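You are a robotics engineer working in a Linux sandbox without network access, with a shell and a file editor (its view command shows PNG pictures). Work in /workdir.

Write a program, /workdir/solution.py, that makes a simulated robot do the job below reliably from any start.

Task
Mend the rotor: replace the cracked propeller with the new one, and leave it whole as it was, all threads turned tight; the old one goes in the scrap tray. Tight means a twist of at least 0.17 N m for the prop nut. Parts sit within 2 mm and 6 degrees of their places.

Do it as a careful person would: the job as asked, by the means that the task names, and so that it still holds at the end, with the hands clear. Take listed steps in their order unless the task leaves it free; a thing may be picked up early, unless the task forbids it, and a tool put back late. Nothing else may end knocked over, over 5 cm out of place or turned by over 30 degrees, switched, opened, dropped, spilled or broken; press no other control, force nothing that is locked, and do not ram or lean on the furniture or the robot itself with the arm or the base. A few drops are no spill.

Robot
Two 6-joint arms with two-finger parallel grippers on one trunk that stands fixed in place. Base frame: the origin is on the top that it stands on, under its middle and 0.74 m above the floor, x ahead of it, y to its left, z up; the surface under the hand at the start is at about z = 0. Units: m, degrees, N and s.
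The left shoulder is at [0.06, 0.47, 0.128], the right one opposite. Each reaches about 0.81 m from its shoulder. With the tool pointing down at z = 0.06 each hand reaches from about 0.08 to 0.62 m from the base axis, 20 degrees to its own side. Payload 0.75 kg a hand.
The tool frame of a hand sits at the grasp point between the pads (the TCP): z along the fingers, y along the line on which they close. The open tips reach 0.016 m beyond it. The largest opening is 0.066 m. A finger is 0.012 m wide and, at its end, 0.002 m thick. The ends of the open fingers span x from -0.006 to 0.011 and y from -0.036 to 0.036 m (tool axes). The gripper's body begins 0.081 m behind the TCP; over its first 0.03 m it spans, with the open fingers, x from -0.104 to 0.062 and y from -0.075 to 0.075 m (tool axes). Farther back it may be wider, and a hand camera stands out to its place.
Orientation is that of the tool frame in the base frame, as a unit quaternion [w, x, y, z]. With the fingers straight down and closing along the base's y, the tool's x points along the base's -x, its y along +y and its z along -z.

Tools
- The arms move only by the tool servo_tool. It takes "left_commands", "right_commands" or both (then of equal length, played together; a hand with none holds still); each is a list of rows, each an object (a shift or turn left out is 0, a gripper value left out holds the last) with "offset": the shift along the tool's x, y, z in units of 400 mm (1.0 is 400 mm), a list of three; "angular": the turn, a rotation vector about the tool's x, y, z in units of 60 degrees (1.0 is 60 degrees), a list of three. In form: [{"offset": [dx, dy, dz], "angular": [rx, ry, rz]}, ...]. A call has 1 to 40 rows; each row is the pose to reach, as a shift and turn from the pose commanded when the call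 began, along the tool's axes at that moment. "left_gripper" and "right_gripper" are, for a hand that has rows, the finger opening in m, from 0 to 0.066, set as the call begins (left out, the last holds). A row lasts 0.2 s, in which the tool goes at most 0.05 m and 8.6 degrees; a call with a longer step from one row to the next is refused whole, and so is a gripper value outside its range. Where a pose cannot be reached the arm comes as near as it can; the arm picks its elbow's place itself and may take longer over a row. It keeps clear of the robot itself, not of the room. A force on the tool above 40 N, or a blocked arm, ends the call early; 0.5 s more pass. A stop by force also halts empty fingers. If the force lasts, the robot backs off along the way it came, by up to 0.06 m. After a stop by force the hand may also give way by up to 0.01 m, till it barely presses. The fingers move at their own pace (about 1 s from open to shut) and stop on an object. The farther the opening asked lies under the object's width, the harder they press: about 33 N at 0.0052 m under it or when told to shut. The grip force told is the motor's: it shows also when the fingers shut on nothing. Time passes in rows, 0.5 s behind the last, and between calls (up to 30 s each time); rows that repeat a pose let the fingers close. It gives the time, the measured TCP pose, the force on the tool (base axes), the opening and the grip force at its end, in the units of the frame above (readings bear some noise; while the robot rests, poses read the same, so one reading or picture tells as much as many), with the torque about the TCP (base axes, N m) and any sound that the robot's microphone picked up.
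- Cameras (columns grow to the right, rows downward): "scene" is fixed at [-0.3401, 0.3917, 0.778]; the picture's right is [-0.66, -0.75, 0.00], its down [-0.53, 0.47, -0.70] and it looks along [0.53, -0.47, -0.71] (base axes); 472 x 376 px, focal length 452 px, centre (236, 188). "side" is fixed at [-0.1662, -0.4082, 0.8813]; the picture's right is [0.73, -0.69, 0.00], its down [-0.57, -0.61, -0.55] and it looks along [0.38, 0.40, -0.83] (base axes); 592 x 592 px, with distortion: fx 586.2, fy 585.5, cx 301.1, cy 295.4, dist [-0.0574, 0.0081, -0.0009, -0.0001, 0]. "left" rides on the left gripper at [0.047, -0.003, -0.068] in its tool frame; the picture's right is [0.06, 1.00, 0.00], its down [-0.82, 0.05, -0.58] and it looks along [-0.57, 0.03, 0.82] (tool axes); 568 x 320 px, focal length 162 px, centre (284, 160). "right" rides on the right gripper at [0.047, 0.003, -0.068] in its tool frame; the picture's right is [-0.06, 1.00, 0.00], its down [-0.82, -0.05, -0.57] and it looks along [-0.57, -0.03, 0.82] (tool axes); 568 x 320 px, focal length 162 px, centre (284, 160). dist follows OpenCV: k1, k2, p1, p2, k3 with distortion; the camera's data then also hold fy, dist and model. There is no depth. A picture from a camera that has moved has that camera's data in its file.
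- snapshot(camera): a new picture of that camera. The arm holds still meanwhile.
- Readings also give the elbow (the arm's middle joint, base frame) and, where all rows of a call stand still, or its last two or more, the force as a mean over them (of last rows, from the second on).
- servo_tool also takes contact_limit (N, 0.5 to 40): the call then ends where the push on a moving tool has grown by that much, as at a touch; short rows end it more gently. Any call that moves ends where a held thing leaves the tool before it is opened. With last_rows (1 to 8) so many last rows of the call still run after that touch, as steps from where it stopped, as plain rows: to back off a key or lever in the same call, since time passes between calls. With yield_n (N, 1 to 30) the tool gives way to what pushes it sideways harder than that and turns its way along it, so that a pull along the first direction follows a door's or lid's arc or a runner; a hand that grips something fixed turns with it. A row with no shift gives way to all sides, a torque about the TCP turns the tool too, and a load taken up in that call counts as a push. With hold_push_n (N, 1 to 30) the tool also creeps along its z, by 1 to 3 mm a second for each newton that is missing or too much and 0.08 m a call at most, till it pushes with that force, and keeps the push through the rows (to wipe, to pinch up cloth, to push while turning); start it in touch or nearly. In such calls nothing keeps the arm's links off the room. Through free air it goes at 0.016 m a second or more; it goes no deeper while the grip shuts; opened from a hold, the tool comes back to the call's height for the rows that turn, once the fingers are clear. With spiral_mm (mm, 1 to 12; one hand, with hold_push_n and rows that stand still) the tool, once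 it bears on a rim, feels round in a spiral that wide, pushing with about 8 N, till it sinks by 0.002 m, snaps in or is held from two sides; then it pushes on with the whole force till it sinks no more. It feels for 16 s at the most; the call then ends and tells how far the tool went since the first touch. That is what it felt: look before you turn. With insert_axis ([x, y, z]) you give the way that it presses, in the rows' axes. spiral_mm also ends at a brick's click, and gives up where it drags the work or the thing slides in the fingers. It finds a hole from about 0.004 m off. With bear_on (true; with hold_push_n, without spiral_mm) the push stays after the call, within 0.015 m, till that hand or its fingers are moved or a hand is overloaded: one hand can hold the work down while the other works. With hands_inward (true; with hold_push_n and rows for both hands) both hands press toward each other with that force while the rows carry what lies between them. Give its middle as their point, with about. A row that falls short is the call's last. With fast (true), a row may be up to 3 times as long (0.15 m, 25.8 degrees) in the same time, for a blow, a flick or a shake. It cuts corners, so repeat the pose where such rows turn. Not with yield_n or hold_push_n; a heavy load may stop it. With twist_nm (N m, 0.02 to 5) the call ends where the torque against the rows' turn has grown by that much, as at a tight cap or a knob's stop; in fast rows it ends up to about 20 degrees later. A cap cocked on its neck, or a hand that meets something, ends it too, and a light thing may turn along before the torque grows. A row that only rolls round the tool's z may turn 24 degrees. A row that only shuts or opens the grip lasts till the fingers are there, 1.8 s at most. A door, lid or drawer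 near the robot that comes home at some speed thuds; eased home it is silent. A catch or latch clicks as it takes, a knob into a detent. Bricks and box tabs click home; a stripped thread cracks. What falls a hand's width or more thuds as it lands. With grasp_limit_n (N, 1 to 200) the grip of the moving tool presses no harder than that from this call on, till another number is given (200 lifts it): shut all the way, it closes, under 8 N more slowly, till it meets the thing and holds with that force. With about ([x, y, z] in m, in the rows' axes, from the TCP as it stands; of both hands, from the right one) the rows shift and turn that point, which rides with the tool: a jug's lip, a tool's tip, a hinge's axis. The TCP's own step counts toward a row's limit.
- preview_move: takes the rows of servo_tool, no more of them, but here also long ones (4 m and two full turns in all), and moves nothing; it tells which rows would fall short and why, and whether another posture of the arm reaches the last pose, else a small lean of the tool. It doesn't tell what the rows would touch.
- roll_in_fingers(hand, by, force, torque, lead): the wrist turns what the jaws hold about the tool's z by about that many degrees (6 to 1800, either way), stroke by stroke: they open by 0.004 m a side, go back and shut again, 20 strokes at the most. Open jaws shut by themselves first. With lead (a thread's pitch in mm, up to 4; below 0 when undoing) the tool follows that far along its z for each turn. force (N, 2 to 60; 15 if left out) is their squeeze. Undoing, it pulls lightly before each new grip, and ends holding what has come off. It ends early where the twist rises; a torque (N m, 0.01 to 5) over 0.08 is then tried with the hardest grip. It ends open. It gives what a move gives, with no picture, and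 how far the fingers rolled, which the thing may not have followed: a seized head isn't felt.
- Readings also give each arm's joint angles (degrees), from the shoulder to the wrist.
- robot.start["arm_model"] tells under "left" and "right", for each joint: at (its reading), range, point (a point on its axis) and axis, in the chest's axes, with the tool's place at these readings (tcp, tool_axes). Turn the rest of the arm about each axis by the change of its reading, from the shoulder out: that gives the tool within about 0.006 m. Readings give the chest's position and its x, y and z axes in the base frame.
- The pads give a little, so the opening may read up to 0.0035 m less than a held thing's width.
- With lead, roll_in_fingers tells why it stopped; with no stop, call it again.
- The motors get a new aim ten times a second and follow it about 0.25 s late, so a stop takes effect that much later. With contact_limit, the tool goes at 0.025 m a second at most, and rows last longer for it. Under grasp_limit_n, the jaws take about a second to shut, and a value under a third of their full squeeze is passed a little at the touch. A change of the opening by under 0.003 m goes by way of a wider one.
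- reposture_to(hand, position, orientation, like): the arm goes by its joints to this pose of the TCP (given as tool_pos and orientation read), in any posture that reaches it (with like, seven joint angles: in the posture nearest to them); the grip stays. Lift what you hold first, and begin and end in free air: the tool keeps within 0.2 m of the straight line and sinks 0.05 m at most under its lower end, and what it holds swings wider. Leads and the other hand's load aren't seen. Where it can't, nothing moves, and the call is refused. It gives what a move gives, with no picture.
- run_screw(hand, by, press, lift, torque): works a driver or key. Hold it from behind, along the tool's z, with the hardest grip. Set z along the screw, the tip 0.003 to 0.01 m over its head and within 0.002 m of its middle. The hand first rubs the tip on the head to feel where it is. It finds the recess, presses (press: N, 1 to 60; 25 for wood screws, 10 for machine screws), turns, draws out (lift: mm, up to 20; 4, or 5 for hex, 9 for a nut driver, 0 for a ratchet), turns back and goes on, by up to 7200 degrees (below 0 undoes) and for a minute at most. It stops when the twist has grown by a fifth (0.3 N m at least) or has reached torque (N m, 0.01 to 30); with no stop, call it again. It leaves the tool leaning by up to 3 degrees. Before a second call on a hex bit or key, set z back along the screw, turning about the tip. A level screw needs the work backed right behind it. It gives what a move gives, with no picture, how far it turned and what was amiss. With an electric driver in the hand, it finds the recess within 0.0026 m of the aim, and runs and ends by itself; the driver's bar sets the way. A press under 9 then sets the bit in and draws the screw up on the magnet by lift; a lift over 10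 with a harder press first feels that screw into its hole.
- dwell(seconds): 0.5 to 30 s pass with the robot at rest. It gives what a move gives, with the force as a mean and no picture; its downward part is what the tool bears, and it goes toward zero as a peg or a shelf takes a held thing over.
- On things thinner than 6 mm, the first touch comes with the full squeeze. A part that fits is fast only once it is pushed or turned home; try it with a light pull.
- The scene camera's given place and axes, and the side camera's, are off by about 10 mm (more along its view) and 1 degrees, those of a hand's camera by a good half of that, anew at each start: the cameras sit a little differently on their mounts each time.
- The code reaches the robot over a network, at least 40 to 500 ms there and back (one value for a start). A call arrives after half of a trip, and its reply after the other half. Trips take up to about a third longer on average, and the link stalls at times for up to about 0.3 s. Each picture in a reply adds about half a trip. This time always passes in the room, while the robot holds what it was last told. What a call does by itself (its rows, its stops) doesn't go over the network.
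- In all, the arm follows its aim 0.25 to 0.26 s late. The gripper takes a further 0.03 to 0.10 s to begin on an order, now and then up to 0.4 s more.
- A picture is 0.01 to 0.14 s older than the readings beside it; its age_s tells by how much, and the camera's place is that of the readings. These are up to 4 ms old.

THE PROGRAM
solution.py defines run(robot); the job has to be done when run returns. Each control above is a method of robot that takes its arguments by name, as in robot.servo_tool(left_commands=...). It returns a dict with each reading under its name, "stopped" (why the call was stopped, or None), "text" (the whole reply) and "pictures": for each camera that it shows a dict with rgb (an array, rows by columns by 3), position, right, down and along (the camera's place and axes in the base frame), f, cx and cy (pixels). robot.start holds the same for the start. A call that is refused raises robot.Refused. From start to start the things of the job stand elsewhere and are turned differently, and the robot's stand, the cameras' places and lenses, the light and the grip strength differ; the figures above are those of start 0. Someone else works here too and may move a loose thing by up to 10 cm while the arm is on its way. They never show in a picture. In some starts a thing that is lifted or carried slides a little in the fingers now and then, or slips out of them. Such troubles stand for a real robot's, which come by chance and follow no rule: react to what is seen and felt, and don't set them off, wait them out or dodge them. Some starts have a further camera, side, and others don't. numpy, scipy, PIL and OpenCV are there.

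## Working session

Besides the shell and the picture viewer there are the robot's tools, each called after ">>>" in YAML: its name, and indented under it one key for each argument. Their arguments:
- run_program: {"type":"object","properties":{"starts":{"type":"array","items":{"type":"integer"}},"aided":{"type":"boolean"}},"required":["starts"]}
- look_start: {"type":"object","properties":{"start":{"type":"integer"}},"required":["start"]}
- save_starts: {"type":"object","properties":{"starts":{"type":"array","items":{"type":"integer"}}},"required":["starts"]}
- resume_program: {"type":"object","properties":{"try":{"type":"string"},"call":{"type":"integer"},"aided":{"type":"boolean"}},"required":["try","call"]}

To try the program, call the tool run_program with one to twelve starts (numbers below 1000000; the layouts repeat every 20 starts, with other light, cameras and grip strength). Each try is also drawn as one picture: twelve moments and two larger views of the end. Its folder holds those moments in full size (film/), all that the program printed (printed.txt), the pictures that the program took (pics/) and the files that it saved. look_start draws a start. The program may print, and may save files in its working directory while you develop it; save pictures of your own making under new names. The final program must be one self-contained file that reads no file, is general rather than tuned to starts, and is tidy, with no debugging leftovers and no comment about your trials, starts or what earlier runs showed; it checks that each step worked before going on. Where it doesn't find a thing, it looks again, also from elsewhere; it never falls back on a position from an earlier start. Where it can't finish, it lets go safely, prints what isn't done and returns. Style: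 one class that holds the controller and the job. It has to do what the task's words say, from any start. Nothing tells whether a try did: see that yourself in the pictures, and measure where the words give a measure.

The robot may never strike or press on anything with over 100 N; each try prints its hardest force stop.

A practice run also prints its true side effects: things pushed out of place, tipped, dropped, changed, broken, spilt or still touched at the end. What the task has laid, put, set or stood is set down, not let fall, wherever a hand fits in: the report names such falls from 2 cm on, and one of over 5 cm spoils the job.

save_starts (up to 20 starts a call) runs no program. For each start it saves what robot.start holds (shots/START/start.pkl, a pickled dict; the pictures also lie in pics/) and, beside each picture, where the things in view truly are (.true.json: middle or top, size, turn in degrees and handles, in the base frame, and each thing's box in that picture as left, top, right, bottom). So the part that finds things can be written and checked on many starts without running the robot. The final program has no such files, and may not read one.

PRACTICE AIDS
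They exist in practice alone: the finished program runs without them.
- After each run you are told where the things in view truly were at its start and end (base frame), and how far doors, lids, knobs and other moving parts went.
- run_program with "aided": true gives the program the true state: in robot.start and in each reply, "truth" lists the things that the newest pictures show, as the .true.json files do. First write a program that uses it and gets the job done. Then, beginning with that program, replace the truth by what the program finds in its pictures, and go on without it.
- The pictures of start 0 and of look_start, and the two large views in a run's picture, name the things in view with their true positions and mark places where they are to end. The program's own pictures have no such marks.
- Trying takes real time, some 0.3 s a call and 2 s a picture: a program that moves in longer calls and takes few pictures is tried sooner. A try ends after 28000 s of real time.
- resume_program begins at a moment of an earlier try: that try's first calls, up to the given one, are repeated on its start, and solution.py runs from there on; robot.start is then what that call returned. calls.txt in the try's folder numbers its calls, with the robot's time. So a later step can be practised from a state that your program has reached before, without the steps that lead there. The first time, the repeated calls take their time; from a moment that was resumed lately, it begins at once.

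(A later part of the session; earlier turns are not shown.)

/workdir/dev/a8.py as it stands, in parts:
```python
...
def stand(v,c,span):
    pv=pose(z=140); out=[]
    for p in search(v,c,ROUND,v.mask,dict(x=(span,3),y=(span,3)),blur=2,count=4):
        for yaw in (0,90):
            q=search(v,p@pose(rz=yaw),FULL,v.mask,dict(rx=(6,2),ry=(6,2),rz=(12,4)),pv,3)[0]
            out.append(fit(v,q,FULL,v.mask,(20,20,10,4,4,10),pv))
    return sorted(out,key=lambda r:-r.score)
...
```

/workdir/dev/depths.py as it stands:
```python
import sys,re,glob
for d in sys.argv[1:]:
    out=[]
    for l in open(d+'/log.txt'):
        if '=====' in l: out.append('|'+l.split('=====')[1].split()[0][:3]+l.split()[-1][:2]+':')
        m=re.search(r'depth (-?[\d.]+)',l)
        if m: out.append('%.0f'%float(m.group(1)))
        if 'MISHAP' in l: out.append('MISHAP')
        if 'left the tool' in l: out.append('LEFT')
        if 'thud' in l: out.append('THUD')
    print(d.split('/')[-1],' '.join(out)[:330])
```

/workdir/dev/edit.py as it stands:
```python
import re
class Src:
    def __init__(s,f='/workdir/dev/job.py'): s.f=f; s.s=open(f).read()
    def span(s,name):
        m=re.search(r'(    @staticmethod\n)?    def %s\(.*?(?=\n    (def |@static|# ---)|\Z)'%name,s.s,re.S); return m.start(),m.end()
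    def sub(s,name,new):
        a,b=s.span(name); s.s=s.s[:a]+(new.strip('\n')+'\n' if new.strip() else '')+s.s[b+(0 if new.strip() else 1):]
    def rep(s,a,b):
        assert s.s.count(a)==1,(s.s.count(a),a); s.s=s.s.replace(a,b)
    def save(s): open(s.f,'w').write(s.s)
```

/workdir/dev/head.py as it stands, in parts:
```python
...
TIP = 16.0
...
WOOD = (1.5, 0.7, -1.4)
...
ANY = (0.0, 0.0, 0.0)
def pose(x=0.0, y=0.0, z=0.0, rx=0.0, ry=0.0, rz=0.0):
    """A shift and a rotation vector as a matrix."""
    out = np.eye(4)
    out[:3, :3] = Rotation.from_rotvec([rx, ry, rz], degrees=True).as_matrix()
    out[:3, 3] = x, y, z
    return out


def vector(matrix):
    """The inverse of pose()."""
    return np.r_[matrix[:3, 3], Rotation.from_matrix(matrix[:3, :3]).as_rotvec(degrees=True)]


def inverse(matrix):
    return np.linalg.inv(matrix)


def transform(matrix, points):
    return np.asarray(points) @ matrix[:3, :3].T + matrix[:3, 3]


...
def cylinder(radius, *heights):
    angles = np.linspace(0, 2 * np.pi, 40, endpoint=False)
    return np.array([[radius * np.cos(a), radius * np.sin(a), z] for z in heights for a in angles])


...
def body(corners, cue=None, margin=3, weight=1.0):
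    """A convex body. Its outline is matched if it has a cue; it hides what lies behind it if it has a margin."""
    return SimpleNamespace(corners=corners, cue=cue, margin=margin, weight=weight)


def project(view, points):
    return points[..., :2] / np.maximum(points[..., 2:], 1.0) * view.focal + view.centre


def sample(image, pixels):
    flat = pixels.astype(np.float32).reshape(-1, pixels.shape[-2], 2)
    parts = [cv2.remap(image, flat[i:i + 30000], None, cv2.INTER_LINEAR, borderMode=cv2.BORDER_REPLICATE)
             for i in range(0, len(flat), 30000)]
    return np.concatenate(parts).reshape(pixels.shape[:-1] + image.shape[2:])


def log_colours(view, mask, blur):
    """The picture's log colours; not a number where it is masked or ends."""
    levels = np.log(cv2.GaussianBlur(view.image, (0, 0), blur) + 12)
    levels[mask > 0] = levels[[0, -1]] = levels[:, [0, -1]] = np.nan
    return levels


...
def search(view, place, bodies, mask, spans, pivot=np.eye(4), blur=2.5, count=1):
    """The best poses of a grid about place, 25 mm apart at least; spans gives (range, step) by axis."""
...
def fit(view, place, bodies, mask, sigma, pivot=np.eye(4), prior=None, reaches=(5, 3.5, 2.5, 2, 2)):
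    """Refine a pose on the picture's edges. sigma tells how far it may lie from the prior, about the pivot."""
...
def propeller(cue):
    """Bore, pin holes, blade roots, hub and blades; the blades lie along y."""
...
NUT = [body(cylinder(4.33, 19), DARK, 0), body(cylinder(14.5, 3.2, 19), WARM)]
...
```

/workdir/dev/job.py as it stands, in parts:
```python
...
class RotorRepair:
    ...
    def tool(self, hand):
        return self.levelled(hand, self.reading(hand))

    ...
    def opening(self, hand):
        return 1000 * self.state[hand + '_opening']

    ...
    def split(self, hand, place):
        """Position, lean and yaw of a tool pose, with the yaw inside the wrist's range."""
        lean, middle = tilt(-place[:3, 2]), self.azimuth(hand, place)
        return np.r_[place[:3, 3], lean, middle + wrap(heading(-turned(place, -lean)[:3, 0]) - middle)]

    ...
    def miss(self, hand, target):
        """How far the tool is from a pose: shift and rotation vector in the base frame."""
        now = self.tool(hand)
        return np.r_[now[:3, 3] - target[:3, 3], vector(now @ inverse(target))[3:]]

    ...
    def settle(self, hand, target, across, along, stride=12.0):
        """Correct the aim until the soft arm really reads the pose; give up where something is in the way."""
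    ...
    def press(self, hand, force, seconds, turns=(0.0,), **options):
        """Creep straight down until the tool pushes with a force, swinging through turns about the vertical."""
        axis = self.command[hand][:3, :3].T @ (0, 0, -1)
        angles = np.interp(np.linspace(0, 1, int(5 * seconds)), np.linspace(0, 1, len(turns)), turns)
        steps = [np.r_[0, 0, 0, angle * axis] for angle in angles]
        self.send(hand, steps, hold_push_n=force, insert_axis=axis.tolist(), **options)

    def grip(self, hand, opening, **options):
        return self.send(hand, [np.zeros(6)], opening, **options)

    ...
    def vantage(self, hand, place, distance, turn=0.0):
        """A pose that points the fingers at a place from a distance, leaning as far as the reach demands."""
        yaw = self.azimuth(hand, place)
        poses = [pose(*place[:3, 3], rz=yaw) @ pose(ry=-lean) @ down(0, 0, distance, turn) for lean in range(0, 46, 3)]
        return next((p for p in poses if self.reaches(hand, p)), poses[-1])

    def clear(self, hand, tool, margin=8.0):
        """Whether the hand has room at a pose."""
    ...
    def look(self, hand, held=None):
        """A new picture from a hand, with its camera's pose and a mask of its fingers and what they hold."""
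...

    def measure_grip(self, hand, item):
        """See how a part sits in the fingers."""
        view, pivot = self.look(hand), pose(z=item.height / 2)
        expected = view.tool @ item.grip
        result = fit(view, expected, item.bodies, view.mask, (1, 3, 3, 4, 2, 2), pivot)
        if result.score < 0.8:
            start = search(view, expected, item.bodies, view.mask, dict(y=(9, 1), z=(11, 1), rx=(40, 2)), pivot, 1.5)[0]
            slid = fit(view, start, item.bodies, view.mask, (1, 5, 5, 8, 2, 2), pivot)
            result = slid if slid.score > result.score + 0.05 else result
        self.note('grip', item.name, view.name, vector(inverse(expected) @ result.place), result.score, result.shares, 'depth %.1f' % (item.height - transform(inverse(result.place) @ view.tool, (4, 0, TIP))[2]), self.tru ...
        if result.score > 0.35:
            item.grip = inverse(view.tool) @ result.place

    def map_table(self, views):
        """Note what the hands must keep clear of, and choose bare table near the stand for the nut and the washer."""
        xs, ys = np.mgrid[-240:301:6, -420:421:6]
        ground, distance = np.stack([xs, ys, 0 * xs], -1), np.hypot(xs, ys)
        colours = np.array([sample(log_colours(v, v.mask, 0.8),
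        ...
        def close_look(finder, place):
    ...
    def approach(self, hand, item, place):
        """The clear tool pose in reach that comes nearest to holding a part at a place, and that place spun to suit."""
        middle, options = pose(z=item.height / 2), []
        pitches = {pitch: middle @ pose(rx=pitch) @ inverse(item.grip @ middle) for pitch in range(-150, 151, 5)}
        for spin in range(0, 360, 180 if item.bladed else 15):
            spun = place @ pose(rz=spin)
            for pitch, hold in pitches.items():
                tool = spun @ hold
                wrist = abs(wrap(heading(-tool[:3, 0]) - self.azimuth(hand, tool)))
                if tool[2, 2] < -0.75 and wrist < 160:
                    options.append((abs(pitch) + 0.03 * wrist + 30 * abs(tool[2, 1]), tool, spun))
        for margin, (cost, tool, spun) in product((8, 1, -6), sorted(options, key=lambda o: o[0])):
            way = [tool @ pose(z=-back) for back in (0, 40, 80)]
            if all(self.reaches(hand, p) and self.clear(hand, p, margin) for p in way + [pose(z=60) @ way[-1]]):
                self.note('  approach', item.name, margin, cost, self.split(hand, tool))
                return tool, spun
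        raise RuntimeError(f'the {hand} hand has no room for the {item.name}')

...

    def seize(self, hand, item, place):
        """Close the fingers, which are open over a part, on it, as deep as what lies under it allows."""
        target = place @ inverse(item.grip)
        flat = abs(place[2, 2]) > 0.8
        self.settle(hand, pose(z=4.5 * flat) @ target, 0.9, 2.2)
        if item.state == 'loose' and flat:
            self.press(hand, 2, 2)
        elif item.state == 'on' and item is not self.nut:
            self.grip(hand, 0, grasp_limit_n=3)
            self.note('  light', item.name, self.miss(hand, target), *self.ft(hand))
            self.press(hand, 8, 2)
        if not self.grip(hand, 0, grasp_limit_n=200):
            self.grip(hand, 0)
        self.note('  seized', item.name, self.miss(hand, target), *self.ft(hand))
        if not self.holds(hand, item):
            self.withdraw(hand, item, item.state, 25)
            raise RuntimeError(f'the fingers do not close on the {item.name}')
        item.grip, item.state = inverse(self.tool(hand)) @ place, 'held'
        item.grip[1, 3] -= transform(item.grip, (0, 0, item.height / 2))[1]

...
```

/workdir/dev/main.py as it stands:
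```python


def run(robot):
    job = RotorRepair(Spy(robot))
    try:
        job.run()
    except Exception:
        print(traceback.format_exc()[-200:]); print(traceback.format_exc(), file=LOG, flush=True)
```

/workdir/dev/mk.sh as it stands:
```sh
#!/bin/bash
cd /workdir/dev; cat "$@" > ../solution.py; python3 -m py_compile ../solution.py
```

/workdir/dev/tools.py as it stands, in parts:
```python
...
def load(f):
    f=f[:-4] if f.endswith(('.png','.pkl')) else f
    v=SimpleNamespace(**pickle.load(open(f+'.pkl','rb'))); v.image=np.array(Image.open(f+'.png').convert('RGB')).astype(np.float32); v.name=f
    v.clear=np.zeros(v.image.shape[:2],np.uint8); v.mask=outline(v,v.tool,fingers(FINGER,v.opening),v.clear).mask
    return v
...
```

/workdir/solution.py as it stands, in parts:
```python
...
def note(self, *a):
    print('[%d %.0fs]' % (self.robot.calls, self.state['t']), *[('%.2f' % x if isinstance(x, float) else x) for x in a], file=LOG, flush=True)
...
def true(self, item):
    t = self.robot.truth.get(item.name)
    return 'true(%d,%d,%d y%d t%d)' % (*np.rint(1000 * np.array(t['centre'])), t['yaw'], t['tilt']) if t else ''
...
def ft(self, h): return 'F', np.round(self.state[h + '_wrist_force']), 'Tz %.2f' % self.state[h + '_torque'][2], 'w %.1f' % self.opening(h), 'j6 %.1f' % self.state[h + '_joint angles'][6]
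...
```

```bash
cd /workdir/dev; cp job.py job_v4.py; cat > /tmp/t1.py <<'E'
from tools import *
import glob,re
NUT2=[body(cylinder(4.33,19),ANY,0),NUT[1]]
def run(v,grip,B):
    pivot=pose(z=9.5); expected=v.tool@grip
    r=fit(v,expected,B,v.mask,(1,3,3,4,2,2),pivot)
    s=search(v,expected,B,v.mask,dict(y=(9,1),z=(11,1),rx=(40,2)),pivot,1.5)[0]
    s=fit(v,s,B,v.mask,(1,5,5,8,2,2),pivot)
    return vector(inverse(expected)@r.place),r.score,vector(inverse(expected)@s.place),s.score
res={0:[],1:[]}
for f in sorted(glob.glob('/workdir/runs/02[13]_start*/log.txt')):
    for l in open(f):
        m=re.search(r'\] grip prop nut (v\d+)',l)
        if m:
            v=load(f[:-7]+m.group(1)); g=v.parts['prop nut']['grip']
            for k,B in enumerate((NUT,NUT2)):
                a,sa,b,sb=run(v,g,B); res[k].append((sa,abs(a[3]),abs(a[2]),sb-sa,abs(b[3])))
                if ('208' in f and m.group(1)=='v058') or ('200' in f and m.group(1)in('v061','v062')): print(k,f[-22:-8],m.group(1),a,round(sa,2),b,round(sb,2))
for k in res: print(k,np.percentile(res[k],[1,5,50,95,99],axis=0).T)
E
cp /tmp/t1.py t1.py; python3 t1.py
```

```text
0 s/023_start200 v061 [-0.28  0.08 -0.28 -2.2  -0.33 -0.09] 0.62 [-0.1  -0.09 -0.55 -3.65 -0.77  0.17] 0.64
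1 s/023_start200 v061 [-0.24  0.08 -0.23 -1.95 -0.26 -0.05] 0.62 [-0.13 -0.11 -0.54 -3.77 -0.59  0.14] 0.65
0 s/023_start200 v062 [ 0.12  0.35 -1.11 -1.4  -0.6  -0.09] 0.66 [-0.23  6.88 -7.37  7.61 -0.37  0.03] 0.65
1 s/023_start200 v062 [ 0.37  0.43 -0.07  2.75 -0.72  0.12] 0.79 [ 0.08  6.12 -4.91 12.15 -0.44  0.  ] 0.65
0 s/023_start208 v058 [-0.18  2.37 -1.88  2.84 -0.17 -0.06] 0.5 [ -0.53   0.12  -4.89 -25.76   0.31  -0.06] 0.62
1 s/023_start208 v058 [-0.13  2.23 -1.43  2.88  0.23  0.11] 0.67 [-0.25  3.86 -2.75  6.8   0.21  0.  ] 0.73
0 [[ 0.6   0.82  0.96  1.    1.  ]
 [ 0.    0.03  0.44  1.61  2.16]
 [ 0.02  0.03  0.29  1.88  2.28]
 [-0.05 -0.03  0.    0.04  0.09]
 [ 0.01  0.03  0.54  1.92 13.24]]
1 [[ 0.62  0.83  0.96  1.    1.  ]
 [ 0.    0.02  0.44  1.66  2.68]
 [ 0.02  0.03  0.29  1.87  2.35]
 [-0.05 -0.03  0.    0.04  0.09]
 [ 0.01  0.02  0.52  1.78 12.08]]
```

```bash
cd /workdir/dev; cat > t1.py <<'E'
from tools import *
import glob,re
def run(v,grip,B):
    pivot=pose(z=6.5); expected=v.tool@grip
    r=fit(v,expected,B,v.mask,(1,3,3,4,2,2),pivot)
    return vector(inverse(expected)@r.place),r.score
res=[]
for f in sorted(glob.glob('/workdir/runs/023_start*/log.txt')):
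    for l in open(f):
        m=re.search(r'\] grip (new propeller|cracked propeller) (v\d+)',l)
        if m:
            v=load(f[:-7]+m.group(2)); g=v.parts[m.group(1)]['grip']
            B=propeller(WOOD if 'new' in m.group(1) else ANY); B2=[body(B[0].corners,ANY,0,2)]+B[1:]
            a,sa=run(v,g,B); b,sb=run(v,g,B2); res.append(np.r_[abs(a-b),sa,sb])
print(np.percentile(res,[5,50,95,100],axis=0))
E
python3 t1.py
```

```text
[[0.   0.   0.   0.   0.   0.   0.63 0.64]
 [0.   0.02 0.02 0.01 0.03 0.   0.88 0.9 ]
 [0.03 0.14 0.16 0.08 0.15 0.02 0.94 0.95]
 [0.06 0.25 0.29 0.1  0.49 0.05 0.96 0.96]]
```

```bash
cd /workdir/dev; python3 - <<'E'
from edit import Src
S=Src()
S.sub('measure_grip','''
    def measure_grip(self, hand, item):
        """See how a part sits in the fingers; anything may show through its bore."""
        view, pivot, bore = self.look(hand), pose(z=item.height / 2), item.bodies[0]
        bodies = [body(bore.corners, ANY, bore.margin, bore.weight)] + item.bodies[1:]
        expected = view.tool @ item.grip
        result = fit(view, expected, bodies, view.mask, (1, 3, 3, 4, 2, 2), pivot)
        if result.score < 0.8:
            start = search(view, expected, bodies, view.mask, dict(y=(9, 1), z=(11, 1), rx=(40, 2)), pivot, 1.5)[0]
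            slid = fit(view, start, bodies, view.mask, (1, 5, 5, 8, 2, 2), pivot)
            swing = abs(vector(inverse(expected) @ slid.place)[3])
            if slid.score > result.score + max(0.05, swing / 130):
                result = slid
        self.note('grip', item.name, view.name, vector(inverse(expected) @ result.place), result.score, result.shares, 'depth %.1f' % (item.height - transform(inverse(result.place) @ view.tool, (4, 0, TIP))[2]), self.true(item))
        if result.score > 0.35:
            item.grip = inverse(view.tool) @ result.place
''')
S.rep('''    def seize(self, hand, item, place):''','''    def feel_down(self, hand, item, target):
        """Slide the lightly closed fingers down a part on the shaft until they rest on the wider one under it."""
        for above in (5.0, 8.0):
            self.settle(hand, pose(z=above) @ target, 0.9, 1.8)
            self.grip(hand, 0, grasp_limit_n=3)
            self.note('  light', item.name, self.miss(hand, target), *self.ft(hand))
            if self.opening(hand) < item.width + 0.3:
                self.press(hand, 8, 2)
                return
            self.grip(hand, item.width + 13, grasp_limit_n=200)

    def seize(self, hand, item, place):''')
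S.rep('''        flat = abs(place[2, 2]) > 0.8
        self.settle(hand, pose(z=4.5 * flat) @ target, 0.9, 2.2)
        if item.state == 'loose' and flat:
            self.press(hand, 2, 2)
        elif item.state == 'on' and item is not self.nut:
            self.grip(hand, 0, grasp_limit_n=3)
            self.note('  light', item.name, self.miss(hand, target), *self.ft(hand))
            self.press(hand, 8, 2)
''','''        if item.state == 'on' and item is not self.nut:
            self.feel_down(hand, item, target)
        else:
            flat = abs(place[2, 2]) > 0.8
            self.settle(hand, pose(z=4.5 * flat) @ target, 0.9, 2.2)
            if item.state == 'loose' and flat:
                self.press(hand, 2, 2)
''')
S.rep('''        for margin, (cost, tool, spun) in product''','''        for margin, (_, tool, spun) in product''')
S.rep("item.name, margin, cost, self.split","item.name, margin, _, self.split")
S.save()
E
cat > final.sh <<'E'
#!/bin/bash
cd /workdir/dev
python3 - <<'P'
src=open('head.py').read()+open('job.py').read()
lines=[l for l in src.split('\n') if 'self.note(' not in l and '# DEV' not in l]
out='\n'.join(lines).rstrip('\n')+'\n\n\ndef run(robot):\n    RotorRepair(robot).run()\n'
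open('final.py','w').write(out)
for i,l in enumerate(out.split('\n'),1):
    if len(l)>120: print('long',i,len(l))
P
python3 -m py_compile final.py && cp final.py ../solution.py
E
chmod +x final.sh; ./final.sh; python3 -m pyflakes final.py 2>&1 | head; wc -l final.py; grep -n "view.name\|self.true\|self.ft\|traceback\|self.trace" final.py
```

```text
long 646 122
long 689 122
python3.13: No module named pyflakes
1056 final.py
```

```bash
cd /workdir/dev; python3 - <<'E'
from edit import Src
S=Src()
S.rep('''        colours = np.array([sample(log_colours(v, v.mask, 0.8),
                                   project(v, transform(inverse(v.camera) @ self.stand[v.hand], ground))) for v in views])
''','''        pixels = [project(v, transform(inverse(v.camera) @ self.stand[v.hand], ground)) for v in views]
        colours = np.array([sample(log_colours(v, v.mask, 0.8), p) for v, p in zip(views, pixels)])
''')
S.rep('''            if result.score > 0.45 and self.clear(finder, self.vantage(finder, place, 200)) and close_look(finder, place):
''','''            room = self.clear(finder, self.vantage(finder, place, 200))
            if result.score > 0.45 and room and close_look(finder, place):
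''')
S.save()
E
./final.sh; python3 - <<'E'
import ast,re
src=open('/workdir/dev/final.py').read(); t=ast.parse(src)
names=set()
for n in ast.walk(t):
    if isinstance(n,(ast.FunctionDef,ast.ClassDef)): names.add(n.name)
    if isinstance(n,ast.alias): names.add((n.asname or n.name))
for n in t.body:
    if isinstance(n,ast.Assign):
        for x in ast.walk(n.targets[0]):
            if isinstance(x,ast.Name): names.add(x.id)
print('unused global/method',[n for n in names if len(re.findall(r'\b%s\b'%n,src))<2])
for f in ast.walk(t):
    if isinstance(f,ast.FunctionDef):
        st={x.id for x in ast.walk(f) if isinstance(x,ast.Name) and isinstance(x.ctx,ast.Store)}|{a.arg for a in f.args.args}
        ld={x.id for x in ast.walk(f) if isinstance(x,ast.Name) and isinstance(x.ctx,ast.Load)}
        u=st-ld-{'_','self'}
        if u: print(f.name,u)
E
./mk.sh head.py job.py dbg.py main.py
```

```text
unused global/method ['__init__']
```

>>> run_program:
  starts: [206,208,212,213,214,215,216,217,218,219]
  aided: true

```text
start 206: the program ran to its end; ended at 512 s after 353 calls; force stops 0; side effects: none; picture: runs/024_start206/film.png
truly, at the start (base frame, m): new propeller middle [0.228, -0.335, 0.013], turned 33.0 degrees; prop washer middle [0.25, 0.01, 0.13], turned -90.0 degrees; prop nut middle [0.25, 0.01, 0.144], turned -90.0 degrees; cracked propeller middle [0.25, 0.01, 0.119], turned -90.0 degrees; scrap tray top [0.305, 0.26, 0.004], turned -90.0 degrees; scrap tray middle [0.305, 0.26, 0.014], turned -90.0 degrees; peg board middle [0.169, -0.296, 0.008], turned -66.0 degrees; leaflet middle [0.586, -0.087, 0.133], turned -91.0 degrees
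truly, at the end (base frame, m): new propeller middle [0.25, 0.01, 0.119], turned 89.0 degrees; prop washer middle [0.25, 0.01, 0.13], turned -105.0 degrees; prop nut middle [0.25, 0.01, 0.144], turned 123.0 degrees; cracked propeller middle [0.303, 0.263, 0.011], turned 0.0 degrees; scrap tray top [0.306, 0.265, 0.004], turned -90.0 degrees; peg board middle [0.172, -0.3, 0.008], turned -67.0 degrees; scrap tray middle [0.306, 0.265, 0.014], turned -90.0 degrees

start 208: the program ran to its end; ended at 680 s after 363 calls; force stops 0; side effects: none; picture: runs/024_start208/film.png
truly, at the start (base frame, m): new propeller middle [0.228, -0.301, 0.012], turned 91.0 degrees; prop washer middle [0.25, 0.01, 0.13], turned -90.0 degrees; prop nut middle [0.25, 0.01, 0.144], turned -90.0 degrees; cracked propeller middle [0.25, 0.01, 0.119], turned -90.0 degrees; scrap tray top [0.305, 0.26, 0.004], turned -90.0 degrees; leaflet middle [0.511, -0.127, 0.133], turned -101.0 degrees; peg board middle [0.231, -0.214, 0.008], turned -84.0 degrees; scrap tray middle [0.305, 0.26, 0.014], turned -90.0 degrees
truly, at the end (base frame, m): new propeller middle [0.25, 0.01, 0.119], turned 90.0 degrees; prop washer middle [0.25, 0.01, 0.13], turned -84.0 degrees; prop nut middle [0.25, 0.01, 0.144], turned 148.0 degrees; cracked propeller middle [0.307, 0.259, 0.011], turned 1.0 degrees; scrap tray top [0.305, 0.26, 0.004], turned -90.0 degrees; scrap tray middle [0.305, 0.26, 0.014], turned -90.0 degrees; peg board middle [0.231, -0.214, 0.008], turned -84.0 degrees; leaflet middle [0.511, -0.127, 0.133], turned -101.0 degrees

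start 212: the program ran to its end; ended at 582 s after 357 calls; force stops 0; side effects: none; picture: runs/024_start212/film.png
truly, at the start (base frame, m): new propeller middle [0.312, -0.254, 0.013], turned -180.0 degrees; prop washer middle [0.3, -0.04, 0.13], turned -90.0 degrees; prop nut middle [0.3, -0.04, 0.144], turned -90.0 degrees; cracked propeller middle [0.3, -0.04, 0.119], turned -90.0 degrees; scrap tray top [0.355, 0.21, 0.004], turned -90.0 degrees; scrap tray middle [0.355, 0.21, 0.014], turned -90.0 degrees; peg board middle [0.316, -0.329, 0.008], turned -74.0 degrees; leaflet middle [0.639, -0.159, 0.133], turned -95.0 degrees
truly, at the end (base frame, m): new propeller middle [0.3, -0.04, 0.119], turned -90.0 degrees; prop washer middle [0.3, -0.04, 0.13], turned -86.0 degrees; prop nut middle [0.3, -0.04, 0.144], turned 138.0 degrees; cracked propeller middle [0.361, 0.211, 0.011], turned -2.0 degrees; scrap tray top [0.355, 0.217, 0.004], turned -90.0 degrees; peg board middle [0.316, -0.325, 0.008], turned -75.0 degrees; scrap tray middle [0.355, 0.217, 0.014], turned -90.0 degrees

start 213: the program ran to its end; ended at 513 s after 375 calls; force stops 1, the hardest at 40 N; side effects: none; picture: runs/024_start213/film.png
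truly, at the start (base frame, m): new propeller middle [0.195, -0.284, 0.007], turned -97.0 degrees; prop washer middle [0.3, 0.06, 0.13], turned -90.0 degrees; prop nut middle [0.3, 0.06, 0.144], turned -90.0 degrees; cracked propeller middle [0.3, 0.06, 0.119], turned -90.0 degrees; scrap tray top [0.355, 0.31, 0.004], turned -90.0 degrees; peg board middle [0.33, -0.18, 0.008], turned -90.0 degrees; leaflet middle [0.572, -0.137, 0.133], turned -111.0 degrees; scrap tray middle [0.355, 0.31, 0.014], turned -90.0 degrees
truly, at the end (base frame, m): new propeller middle [0.3, 0.06, 0.119], turned -90.0 degrees; prop washer middle [0.3, 0.06, 0.13], turned -93.0 degrees; prop nut middle [0.3, 0.06, 0.144], turned 143.0 degrees; cracked propeller middle [0.35, 0.306, 0.011], turned 1.0 degrees; scrap tray top [0.355, 0.31, 0.004], turned -90.0 degrees; scrap tray middle [0.355, 0.31, 0.014], turned -90.0 degrees; peg board middle [0.33, -0.18, 0.008], turned -90.0 degrees

start 214: the program ran to its end; ended at 557 s after 373 calls; force stops 0; side effects: none; picture: runs/024_start214/film.png
truly, at the start (base frame, m): new propeller middle [0.323, -0.377, 0.007], turned -4.0 degrees; prop washer middle [0.25, 0.01, 0.13], turned -90.0 degrees; prop nut middle [0.25, 0.01, 0.144], turned -90.0 degrees; cracked propeller middle [0.25, 0.01, 0.119], turned -90.0 degrees; scrap tray top [0.305, 0.26, 0.004], turned -90.0 degrees; peg board middle [0.28, -0.23, 0.008], turned -90.0 degrees; scrap tray middle [0.305, 0.26, 0.014], turned -90.0 degrees; leaflet middle [0.607, -0.018, 0.133], turned -88.0 degrees
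truly, at the end (base frame, m): new propeller middle [0.25, 0.01, 0.119], turned 90.0 degrees; prop washer middle [0.25, 0.01, 0.13], turned -83.0 degrees; prop nut middle [0.25, 0.01, 0.144], turned 163.0 degrees; cracked propeller middle [0.303, 0.259, 0.011], turned 0.0 degrees; scrap tray top [0.305, 0.26, 0.004], turned -90.0 degrees; scrap tray middle [0.305, 0.26, 0.014], turned -90.0 degrees; peg board middle [0.28, -0.23, 0.008], turned -90.0 degrees

start 215: the program ran to its end; ended at 541 s after 370 calls; force stops 0; side effects: none; picture: runs/024_start215/film.png
truly, at the start (base frame, m): new propeller middle [0.221, -0.251, 0.013], turned 136.0 degrees; prop washer middle [0.15, 0.01, 0.13], turned -90.0 degrees; prop nut middle [0.15, 0.01, 0.144], turned -90.0 degrees; cracked propeller middle [0.15, 0.01, 0.119], turned -90.0 degrees; scrap tray top [0.205, 0.26, 0.004], turned -90.0 degrees; leaflet middle [0.471, -0.135, 0.133], turned -87.0 degrees; peg board middle [0.201, -0.186, 0.008], turned -95.0 degrees; scrap tray middle [0.205, 0.26, 0.014], turned -90.0 degrees
truly, at the end (base frame, m): new propeller middle [0.15, 0.01, 0.119], turned 91.0 degrees; prop washer middle [0.15, 0.01, 0.13], turned 8.0 degrees; prop nut middle [0.15, 0.01, 0.144], turned 139.0 degrees; cracked propeller middle [0.204, 0.256, 0.011], turned -3.0 degrees; scrap tray top [0.205, 0.26, 0.004], turned -90.0 degrees; scrap tray middle [0.205, 0.26, 0.014], turned -90.0 degrees; peg board middle [0.205, -0.181, 0.008], turned -95.0 degrees; leaflet middle [0.471, -0.135, 0.133], turned -87.0 degrees

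start 216: the program ran to its end; ended at 527 s after 382 calls; force stops 0; side effects: none; picture: runs/024_start216/film.png
truly, at the start (base frame, m): new propeller middle [0.245, -0.204, 0.01], turned 114.0 degrees; prop washer middle [0.15, 0.01, 0.13], turned -90.0 degrees; prop nut middle [0.15, 0.01, 0.144], turned -90.0 degrees; cracked propeller middle [0.15, 0.01, 0.119], turned -90.0 degrees; scrap tray top [0.205, 0.26, 0.004], turned -90.0 degrees; leaflet middle [0.462, -0.12, 0.133], turned -93.0 degrees; peg board middle [0.18, -0.23, 0.008], turned -90.0 degrees; scrap tray middle [0.205, 0.26, 0.014], turned -90.0 degrees
truly, at the end (base frame, m): new propeller middle [0.15, 0.01, 0.119], turned 91.0 degrees; prop washer middle [0.15, 0.01, 0.13], turned -46.0 degrees; prop nut middle [0.15, 0.01, 0.144], turned 144.0 degrees; cracked propeller middle [0.207, 0.258, 0.011], turned 1.0 degrees; scrap tray top [0.205, 0.26, 0.004], turned -90.0 degrees; scrap tray middle [0.205, 0.26, 0.014], turned -90.0 degrees; peg board middle [0.18, -0.23, 0.008], turned -90.0 degrees; leaflet middle [0.462, -0.12, 0.133], turned -93.0 degrees

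start 217: the program ran to its end; ended at 571 s after 406 calls; force stops 0; side effects: none; picture: runs/024_start217/film.png
truly, at the start (base frame, m): new propeller middle [0.243, -0.265, 0.011], turned 62.0 degrees; prop washer middle [0.1, -0.09, 0.13], turned -90.0 degrees; prop nut middle [0.1, -0.09, 0.144], turned -90.0 degrees; cracked propeller middle [0.1, -0.09, 0.119], turned -90.0 degrees; scrap tray top [0.155, 0.16, 0.004], turned -90.0 degrees; leaflet middle [0.451, -0.138, 0.133], turned -94.0 degrees; peg board middle [0.173, -0.322, 0.008], turned -103.0 degrees
truly, at the end (base frame, m): new propeller middle [0.1, -0.09, 0.119], turned 90.0 degrees; prop washer middle [0.1, -0.09, 0.13], turned 17.0 degrees; prop nut middle [0.1, -0.09, 0.144], turned 108.0 degrees; cracked propeller middle [0.158, 0.161, 0.011], turned -1.0 degrees; scrap tray top [0.155, 0.16, 0.004], turned -90.0 degrees; peg board middle [0.172, -0.322, 0.008], turned -103.0 degrees; leaflet middle [0.451, -0.138, 0.133], turned -94.0 degrees; scrap tray middle [0.155, 0.16, 0.014], turned -90.0 degrees

start 218: the program ran to its end; ended at 547 s after 379 calls; force stops 0; side effects: none; picture: runs/024_start218/film.png
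truly, at the start (base frame, m): new propeller middle [0.134, -0.208, 0.013], turned 56.0 degrees; prop washer middle [0.15, 0.01, 0.13], turned -90.0 degrees; prop nut middle [0.15, 0.01, 0.144], turned -90.0 degrees; cracked propeller middle [0.15, 0.01, 0.119], turned -90.0 degrees; scrap tray top [0.205, 0.26, 0.004], turned -90.0 degrees; leaflet middle [0.465, -0.056, 0.133], turned -83.0 degrees; scrap tray middle [0.205, 0.26, 0.014], turned -90.0 degrees; peg board middle [0.117, -0.241, 0.008], turned -83.0 degrees
truly, at the end (base frame, m): new propeller middle [0.15, 0.01, 0.119], turned 89.0 degrees; prop washer middle [0.15, 0.01, 0.13], turned -95.0 degrees; prop nut middle [0.15, 0.01, 0.144], turned 141.0 degrees; cracked propeller middle [0.208, 0.257, 0.011], turned -1.0 degrees; scrap tray top [0.205, 0.26, 0.004], turned -90.0 degrees; scrap tray middle [0.205, 0.26, 0.014], turned -90.0 degrees; peg board middle [0.118, -0.241, 0.008], turned -83.0 degrees

start 219: the program ran to its end; ended at 587 s after 351 calls; force stops 0; side effects: none; picture: runs/024_start219/film.png
truly, at the start (base frame, m): new propeller middle [0.0, -0.274, 0.007], turned 79.0 degrees; prop washer middle [0.15, 0.01, 0.13], turned -90.0 degrees; prop nut middle [0.15, 0.01, 0.144], turned -90.0 degrees; cracked propeller middle [0.15, 0.01, 0.119], turned -90.0 degrees; scrap tray top [0.205, 0.26, 0.004], turned -90.0 degrees; leaflet middle [0.406, -0.159, 0.133], turned -98.0 degrees; peg board middle [0.18, -0.23, 0.008], turned -90.0 degrees; scrap tray middle [0.205, 0.26, 0.014], turned -90.0 degrees
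truly, at the end (base frame, m): new propeller middle [0.15, 0.01, 0.119], turned 90.0 degrees; prop washer middle [0.15, 0.01, 0.13], turned -107.0 degrees; prop nut middle [0.15, 0.01, 0.144], turned 132.0 degrees; cracked propeller middle [0.204, 0.258, 0.011], turned 1.0 degrees; scrap tray top [0.205, 0.26, 0.004], turned -90.0 degrees; scrap tray middle [0.205, 0.26, 0.014], turned -90.0 degrees; peg board middle [0.18, -0.23, 0.008], turned -90.0 degrees; leaflet middle [0.406, -0.159, 0.133], turned -98.0 degrees
```

```bash
cd /workdir; python3 dev/depths.py runs/024_start*; grep -h "MISHAP\|TEXT\|UNSETTLED\|SPIRAL\|WIGGLED" runs/024_start*/log.txt | grep -v "torque grew" | cut -c1-230 | head -30; grep -h twists runs/024_start*/log.txt | cut -c1-150; grep -n -B6 -A6 "40 N\|force" runs/024_start213/log.txt | cut -c1-250 | head -40
```

```text
024_start206 |remnu: 13 13 |remwa: 6 6 6 |scrpr: 11 11 11 11 12 12 12 12 |fitpr: 12 12 12 13 13 |fitwa: 6 5 5 |fitnu: 16 16 12
024_start208 |remnu: 14 14 |remwa: 9 8 8 |scrpr: 13 13 13 13 13 13 13 13 |fitpr: 13 13 13 13 13 |fitwa: 8 8 8 |fitnu: 18 18 18
024_start212 |remnu: 14 14 |remwa: 7 7 7 |scrpr: 12 12 12 12 12 12 12 12 |fitpr: 12 12 12 12 13 |fitwa: 7 6 7 |fitnu: 17 17 17
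024_start213 |remnu: 14 14 |remwa: 8 8 8 |scrpr: 13 13 13 13 13 13 13 14 |fitpr: 11 11 11 11 11 |fitwa: 8 6 6 |fitnu: 18 18 18
024_start214 |remnu: 15 14 |remwa: 8 8 8 |scrpr: MISHAP |scrpr: 13 13 13 13 13 13 13 11 |fitpr: 12 12 12 9 9 |fitwa: 8 8 8 |fitnu: 17 18 18
024_start215 |remnu: 14 14 |remwa: 8 8 8 |scrpr: 13 13 13 13 13 13 13 13 13 |fitpr: 13 13 13 13 13 |fitwa: 8 8 8 |fitnu: 18 18 18
024_start216 |remnu: 14 14 |remwa: 8 8 5 |scrpr: 13 13 13 13 13 13 13 13 13 |fitpr: 12 12 12 12 12 |fitwa: 8 8 8 |fitnu: 18 18 18
024_start217 |remnu: 16 16 |remwa: 8 8 8 |scrpr: 11 11 11 11 11 11 11 11 12 |fitpr: 12 12 12 12 12 |fitwa: 8 8 8 |fitnu: 18 18 18
024_start218 |remnu: 13 13 |remwa: 8 7 7 |scrpr: 12 12 12 13 12 13 13 13 13 |fitpr: 13 12 12 13 13 |fitwa: 7 7 7 |fitnu: 17 17 18
024_start219 |remnu: 12 12 |remwa: 8 8 8 |scrpr: 13 13 13 13 13 13 13 13 13 |fitpr: 13 13 13 13 13 |fitwa: 8 8 8 |fitnu: 18 17 18
[251 453s]   WIGGLED [   0.53   -0.18  123.65    0.57   -2.53 -148.82] F [ 1.  1. 15.] Tz 0.11 w 29.5 j6 8.3 true(250,9,130 y-84 t0) v050
   [192] TEXT stopped in row 1 (right hand): the force on the tool passed its limit at 40 N (the readings are from after the stop); the commanded pose is now the measured one
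[143 223s] MISHAP the cracked propeller has slipped out of the fingers [ 253.     14.2   155.9  -127.28 -126.22   -0.53] true(250,10,138 y-90 t2)
[273 366s]   UNSETTLED right 2.1/8.2/1.1 2.6/6.7/0.5 2.0/2.0/0.5 1.5/0.7/0.3 1.2/-1.0/0.2 1.4/-1.5/0.3 1.7/-1.6/0.4 1.7/-1.7/0.3 1.3/-1.2/0.3 1.1/-1.4/0.2 1.0/-1.2/0.2 0.9/-0.4/0.4 0.8/0.8/0.2 1.6/1.2/0.3 0.9/1.2/0.3 0.8/1.2/0.3 0
[261 356s]   WIGGLED [   0.65   -0.29  123.07   -0.01   -0.93 -164.15] F [-1.  4. 15.] Tz 0.14 w 30.1 j6 5.6 true(150,10,130 y-95 t2) v051
[343 499s]   twists [0.21 0.2  0.28 0.31 0.36 0.35] true(250,10,144 y123 t0)
[354 665s]   twists [0.24 0.32 0.29 0.36 0.34 0.42] true(250,10,144 y148 t0)
[347 568s]   twists [0.26 0.26 0.31 0.17 0.19 0.23 0.29 0.3  0.36 0.32 0.34] true(300,-40,144 y138 t0)
[365 502s]   twists [0.2  0.13 0.21 0.23 0.25 0.27 0.28 0.34 0.33 0.37] true(300,60,144 y143 t0)
[363 545s]   twists [0.23 0.26 0.21 0.2  0.17 0.24 0.29 0.29 0.36 0.38 0.33] true(250,10,144 y163 t0)
[360 528s]   twists [0.13 0.24 0.2  0.27 0.27 0.32 0.33 0.33] true(150,10,144 y139 t0)
[372 515s]   twists [0.19 0.21 0.27 0.3  0.24 0.18 0.14 0.23 0.3  0.33 0.36 0.36] true(150,10,144 y144 t0)
[396 559s]   twists [0.22 0.27 0.26 0.21 0.14 0.2  0.23 0.32 0.31 0.34] true(100,-90,144 y108 t0)
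[369 534s]   twists [0.17 0.22 0.25 0.3  0.35 0.37 0.35] true(150,10,144 y141 t0)
[341 572s]   twists [0.24 0.29 0.32 0.35 0.32] true(150,10,144 y131 t0)
98-[173 246s] spot new propeller v032 [ 194.87 -280.51   -0.67    0.95   -2.84   -4.72] 1.00 true(195,-284,7 y-97 t0)
99-[173 246s]   approach new propeller 8 2.41 [ 194.03 -280.83   15.77   18.79   -4.26    0.     85.72]
100-[176 250s] part new propeller v033 [ 195.22 -282.01    0.51    0.32   -0.98   -4.93] 0.92 [1.   1.   1.   0.   0.   0.8  0.93 0.93] true(195,-284,7 y-97 t0)
101-[176 250s]   approach new propeller 8 1.44 [ 194.93 -282.17   16.97   18.22   -2.5     0.     85.23]
102-[178 252s] part new propeller v034 [ 195.14 -282.24    0.5     0.34   -0.4    -4.8 ] 0.92 [1.   1.   1.   0.   0.   0.85 0.96 0.93] true(195,-284,7 y-97 t0)
103-[190 261s]   settle right 10.1/35.5/0.4 3.3/26.0/0.6 1.0/13.8/0.2 0.4/3.6/0.3 1.2/1.3/0.7 1.4/-1.3/0.1 1.6/-1.6/0.2 2.0/-1.9/0.5 2.3/-1.7/0.2 1.6/-0.7/0.3 1.0/0.0/0.5 0.7/0.2/0.5
104:   [192] TEXT stopped in row 1 (right hand): the force on the tool passed its limit at 40 N (the readings are from after the stop); the commanded pose is now the measured one
105-[193 266s]   seized new propeller [-0.31  4.12  1.63  0.93  0.16  0.04] F [-1. -0.  0.] Tz -0.07 w 31.6 j6 -60.7
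106-[196 268s]   settle right 2.2/-16.4/2.1 2.9/-10.1/0.6 1.4/-3.7/0.3
107-[199 270s] grip new propeller v035 [-0.02  0.35 -0.51 -0.08  0.06 -0.76] 0.72 [1.   1.   0.88 0.   0.   0.25 0.   0.84] depth 10.8 true(195,-300,80 y-97 t1)
108-[201 273s] grip new propeller v036 [ 0.01  0.04  0.02  0.24 -0.07  0.05] 0.68 [1.   1.   0.88 0.   0.   0.2  0.   0.8 ] depth 10.9 true(198,-299,164 y-97 t1)
109-[203 275s] grip new propeller v037 [-0.01  0.12 -0.11  0.13  0.12 -0.  ] 0.72 [1.   1.   0.88 0.   0.   0.35 0.   0.79] depth 10.8 true(197,-249,183 y-97 t1)
110-[205 276s] grip new propeller v038 [ 0.03 -0.22  0.16 -0.29  0.    0.04] 0.72 [1.   1.   0.88 0.   0.   0.38 0.   0.78] depth 10.9 true(198,-247,184 y-89 t1)
```

```bash
cd /workdir; grep "MISHAP" runs/01[5-9]_start*/log.txt runs/02[0134]_start*/log.txt | grep -v "020_start7" | cut -c1-190 | head -50; ./dev/final.sh; wc -l solution.py
```

```text
runs/016_start0/log.txt:[257 368s] MISHAP stopped in row 17 (right hand): the held thing left the tool; the commanded pose is now the measured one [ 195.9    15.5   208.7  -107.5   142.83   
runs/016_start0/log.txt:[267 377s] MISHAP the prop washer is not where it was [ 197.4    11.9   171.1   108.35 -143.61    0.06] true(-309,-1868,-724 y-103 t90)
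runs/016_start0/log.txt:[272 381s] MISHAP the prop washer is not where it was [ 197.2    11.4   171.    108.05 -143.63    0.21] true(-309,-1868,-724 y-103 t90)
runs/016_start1/log.txt:[147 214s] MISHAP the cracked propeller does not come off [ 251.7     7.3   155.9  -122.75 -128.56   -1.51] true(250,10,146 y-90 t2)
runs/016_start1/log.txt:[156 223s] MISHAP the cracked propeller does not come off [ 251.7     6.9   129.7  -124.08 -128.69   -0.98] true(250,10,119 y-90 t0)
runs/016_start1/log.txt:[170 236s] MISHAP the cracked propeller does not come off [ 251.8     9.1   127.8  -123.11 -129.31   -0.78] true(250,10,119 y-90 t0)
runs/017_start2/log.txt:[207 347s] MISHAP the stand is not where it was seen [291.   -38.3  135.3  -93.49 153.52  -1.06] true(431,-119,7 y107 t0)
runs/017_start2/log.txt:[210 351s] MISHAP the stand is not where it was seen [289.8  -39.4  140.4  -93.06 153.11  -0.17] true(431,-119,7 y107 t0)
runs/017_start2/log.txt:[213 355s] MISHAP the stand is not where it was seen [289.9  -40.8  150.5  -92.37 152.46   0.55] true(431,-119,7 y107 t0)
runs/019_start2/log.txt:[150 269s] MISHAP the left hand has no room for the cracked propeller [348.8  196.2  191.3  118.99 123.16 -13.36] true(350,198,175 y-90 t1)
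runs/019_start2/log.txt:[158 278s] MISHAP the left hand has no room for the cracked propeller [354.1  209.8  192.6  119.88 123.59 -11.54] true(355,212,176 y-90 t1)
runs/019_start2/log.txt:[166 285s] MISHAP the left hand has no room for the cracked propeller [357.2  210.4  198.6  121.27 121.33 -11.53] true(358,212,183 y-91 t1)
runs/019_start2/log.txt:[174 293s] MISHAP the left hand has no room for the cracked propeller [355.6  211.5  195.1  120.33 122.83 -11.89] true(356,213,179 y-90 t0)
runs/020_start10/log.txt:[134 224s] MISHAP the cracked propeller does not come off [300.9  -42.8  142.9  124.49 116.85 -15.17] true(300,-40,119 y-91 t0)
runs/023_start200/log.txt:[271 396s] MISHAP the prop nut has moved [304.4  130.6   55.7  109.19 142.83  -0.44] true(248,174,10 y144 t0)
runs/023_start206/log.txt:[102 167s] MISHAP the fingers do not close on the prop washer [ 250.3     2.4   152.   -100.46 -148.98   -0.61] true(250,10,130 y-91 t0)
runs/023_start206/log.txt:[121 186s] MISHAP the fingers do not close on the prop washer [243.    -1.   150.5  100.86 148.68  -0.28] true(250,10,130 y-91 t0)
runs/023_start208/log.txt:[251 452s] MISHAP the prop nut has moved [129.3  -50.3   88.   127.05 126.89  -0.79] true(63,-50,10 y133 t0)
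runs/024_start214/log.txt:[143 223s] MISHAP the cracked propeller has slipped out of the fingers [ 253.     14.2   155.9  -127.28 -126.22   -0.53] true(250,10,138 y-90 t2)
1057 solution.py
```

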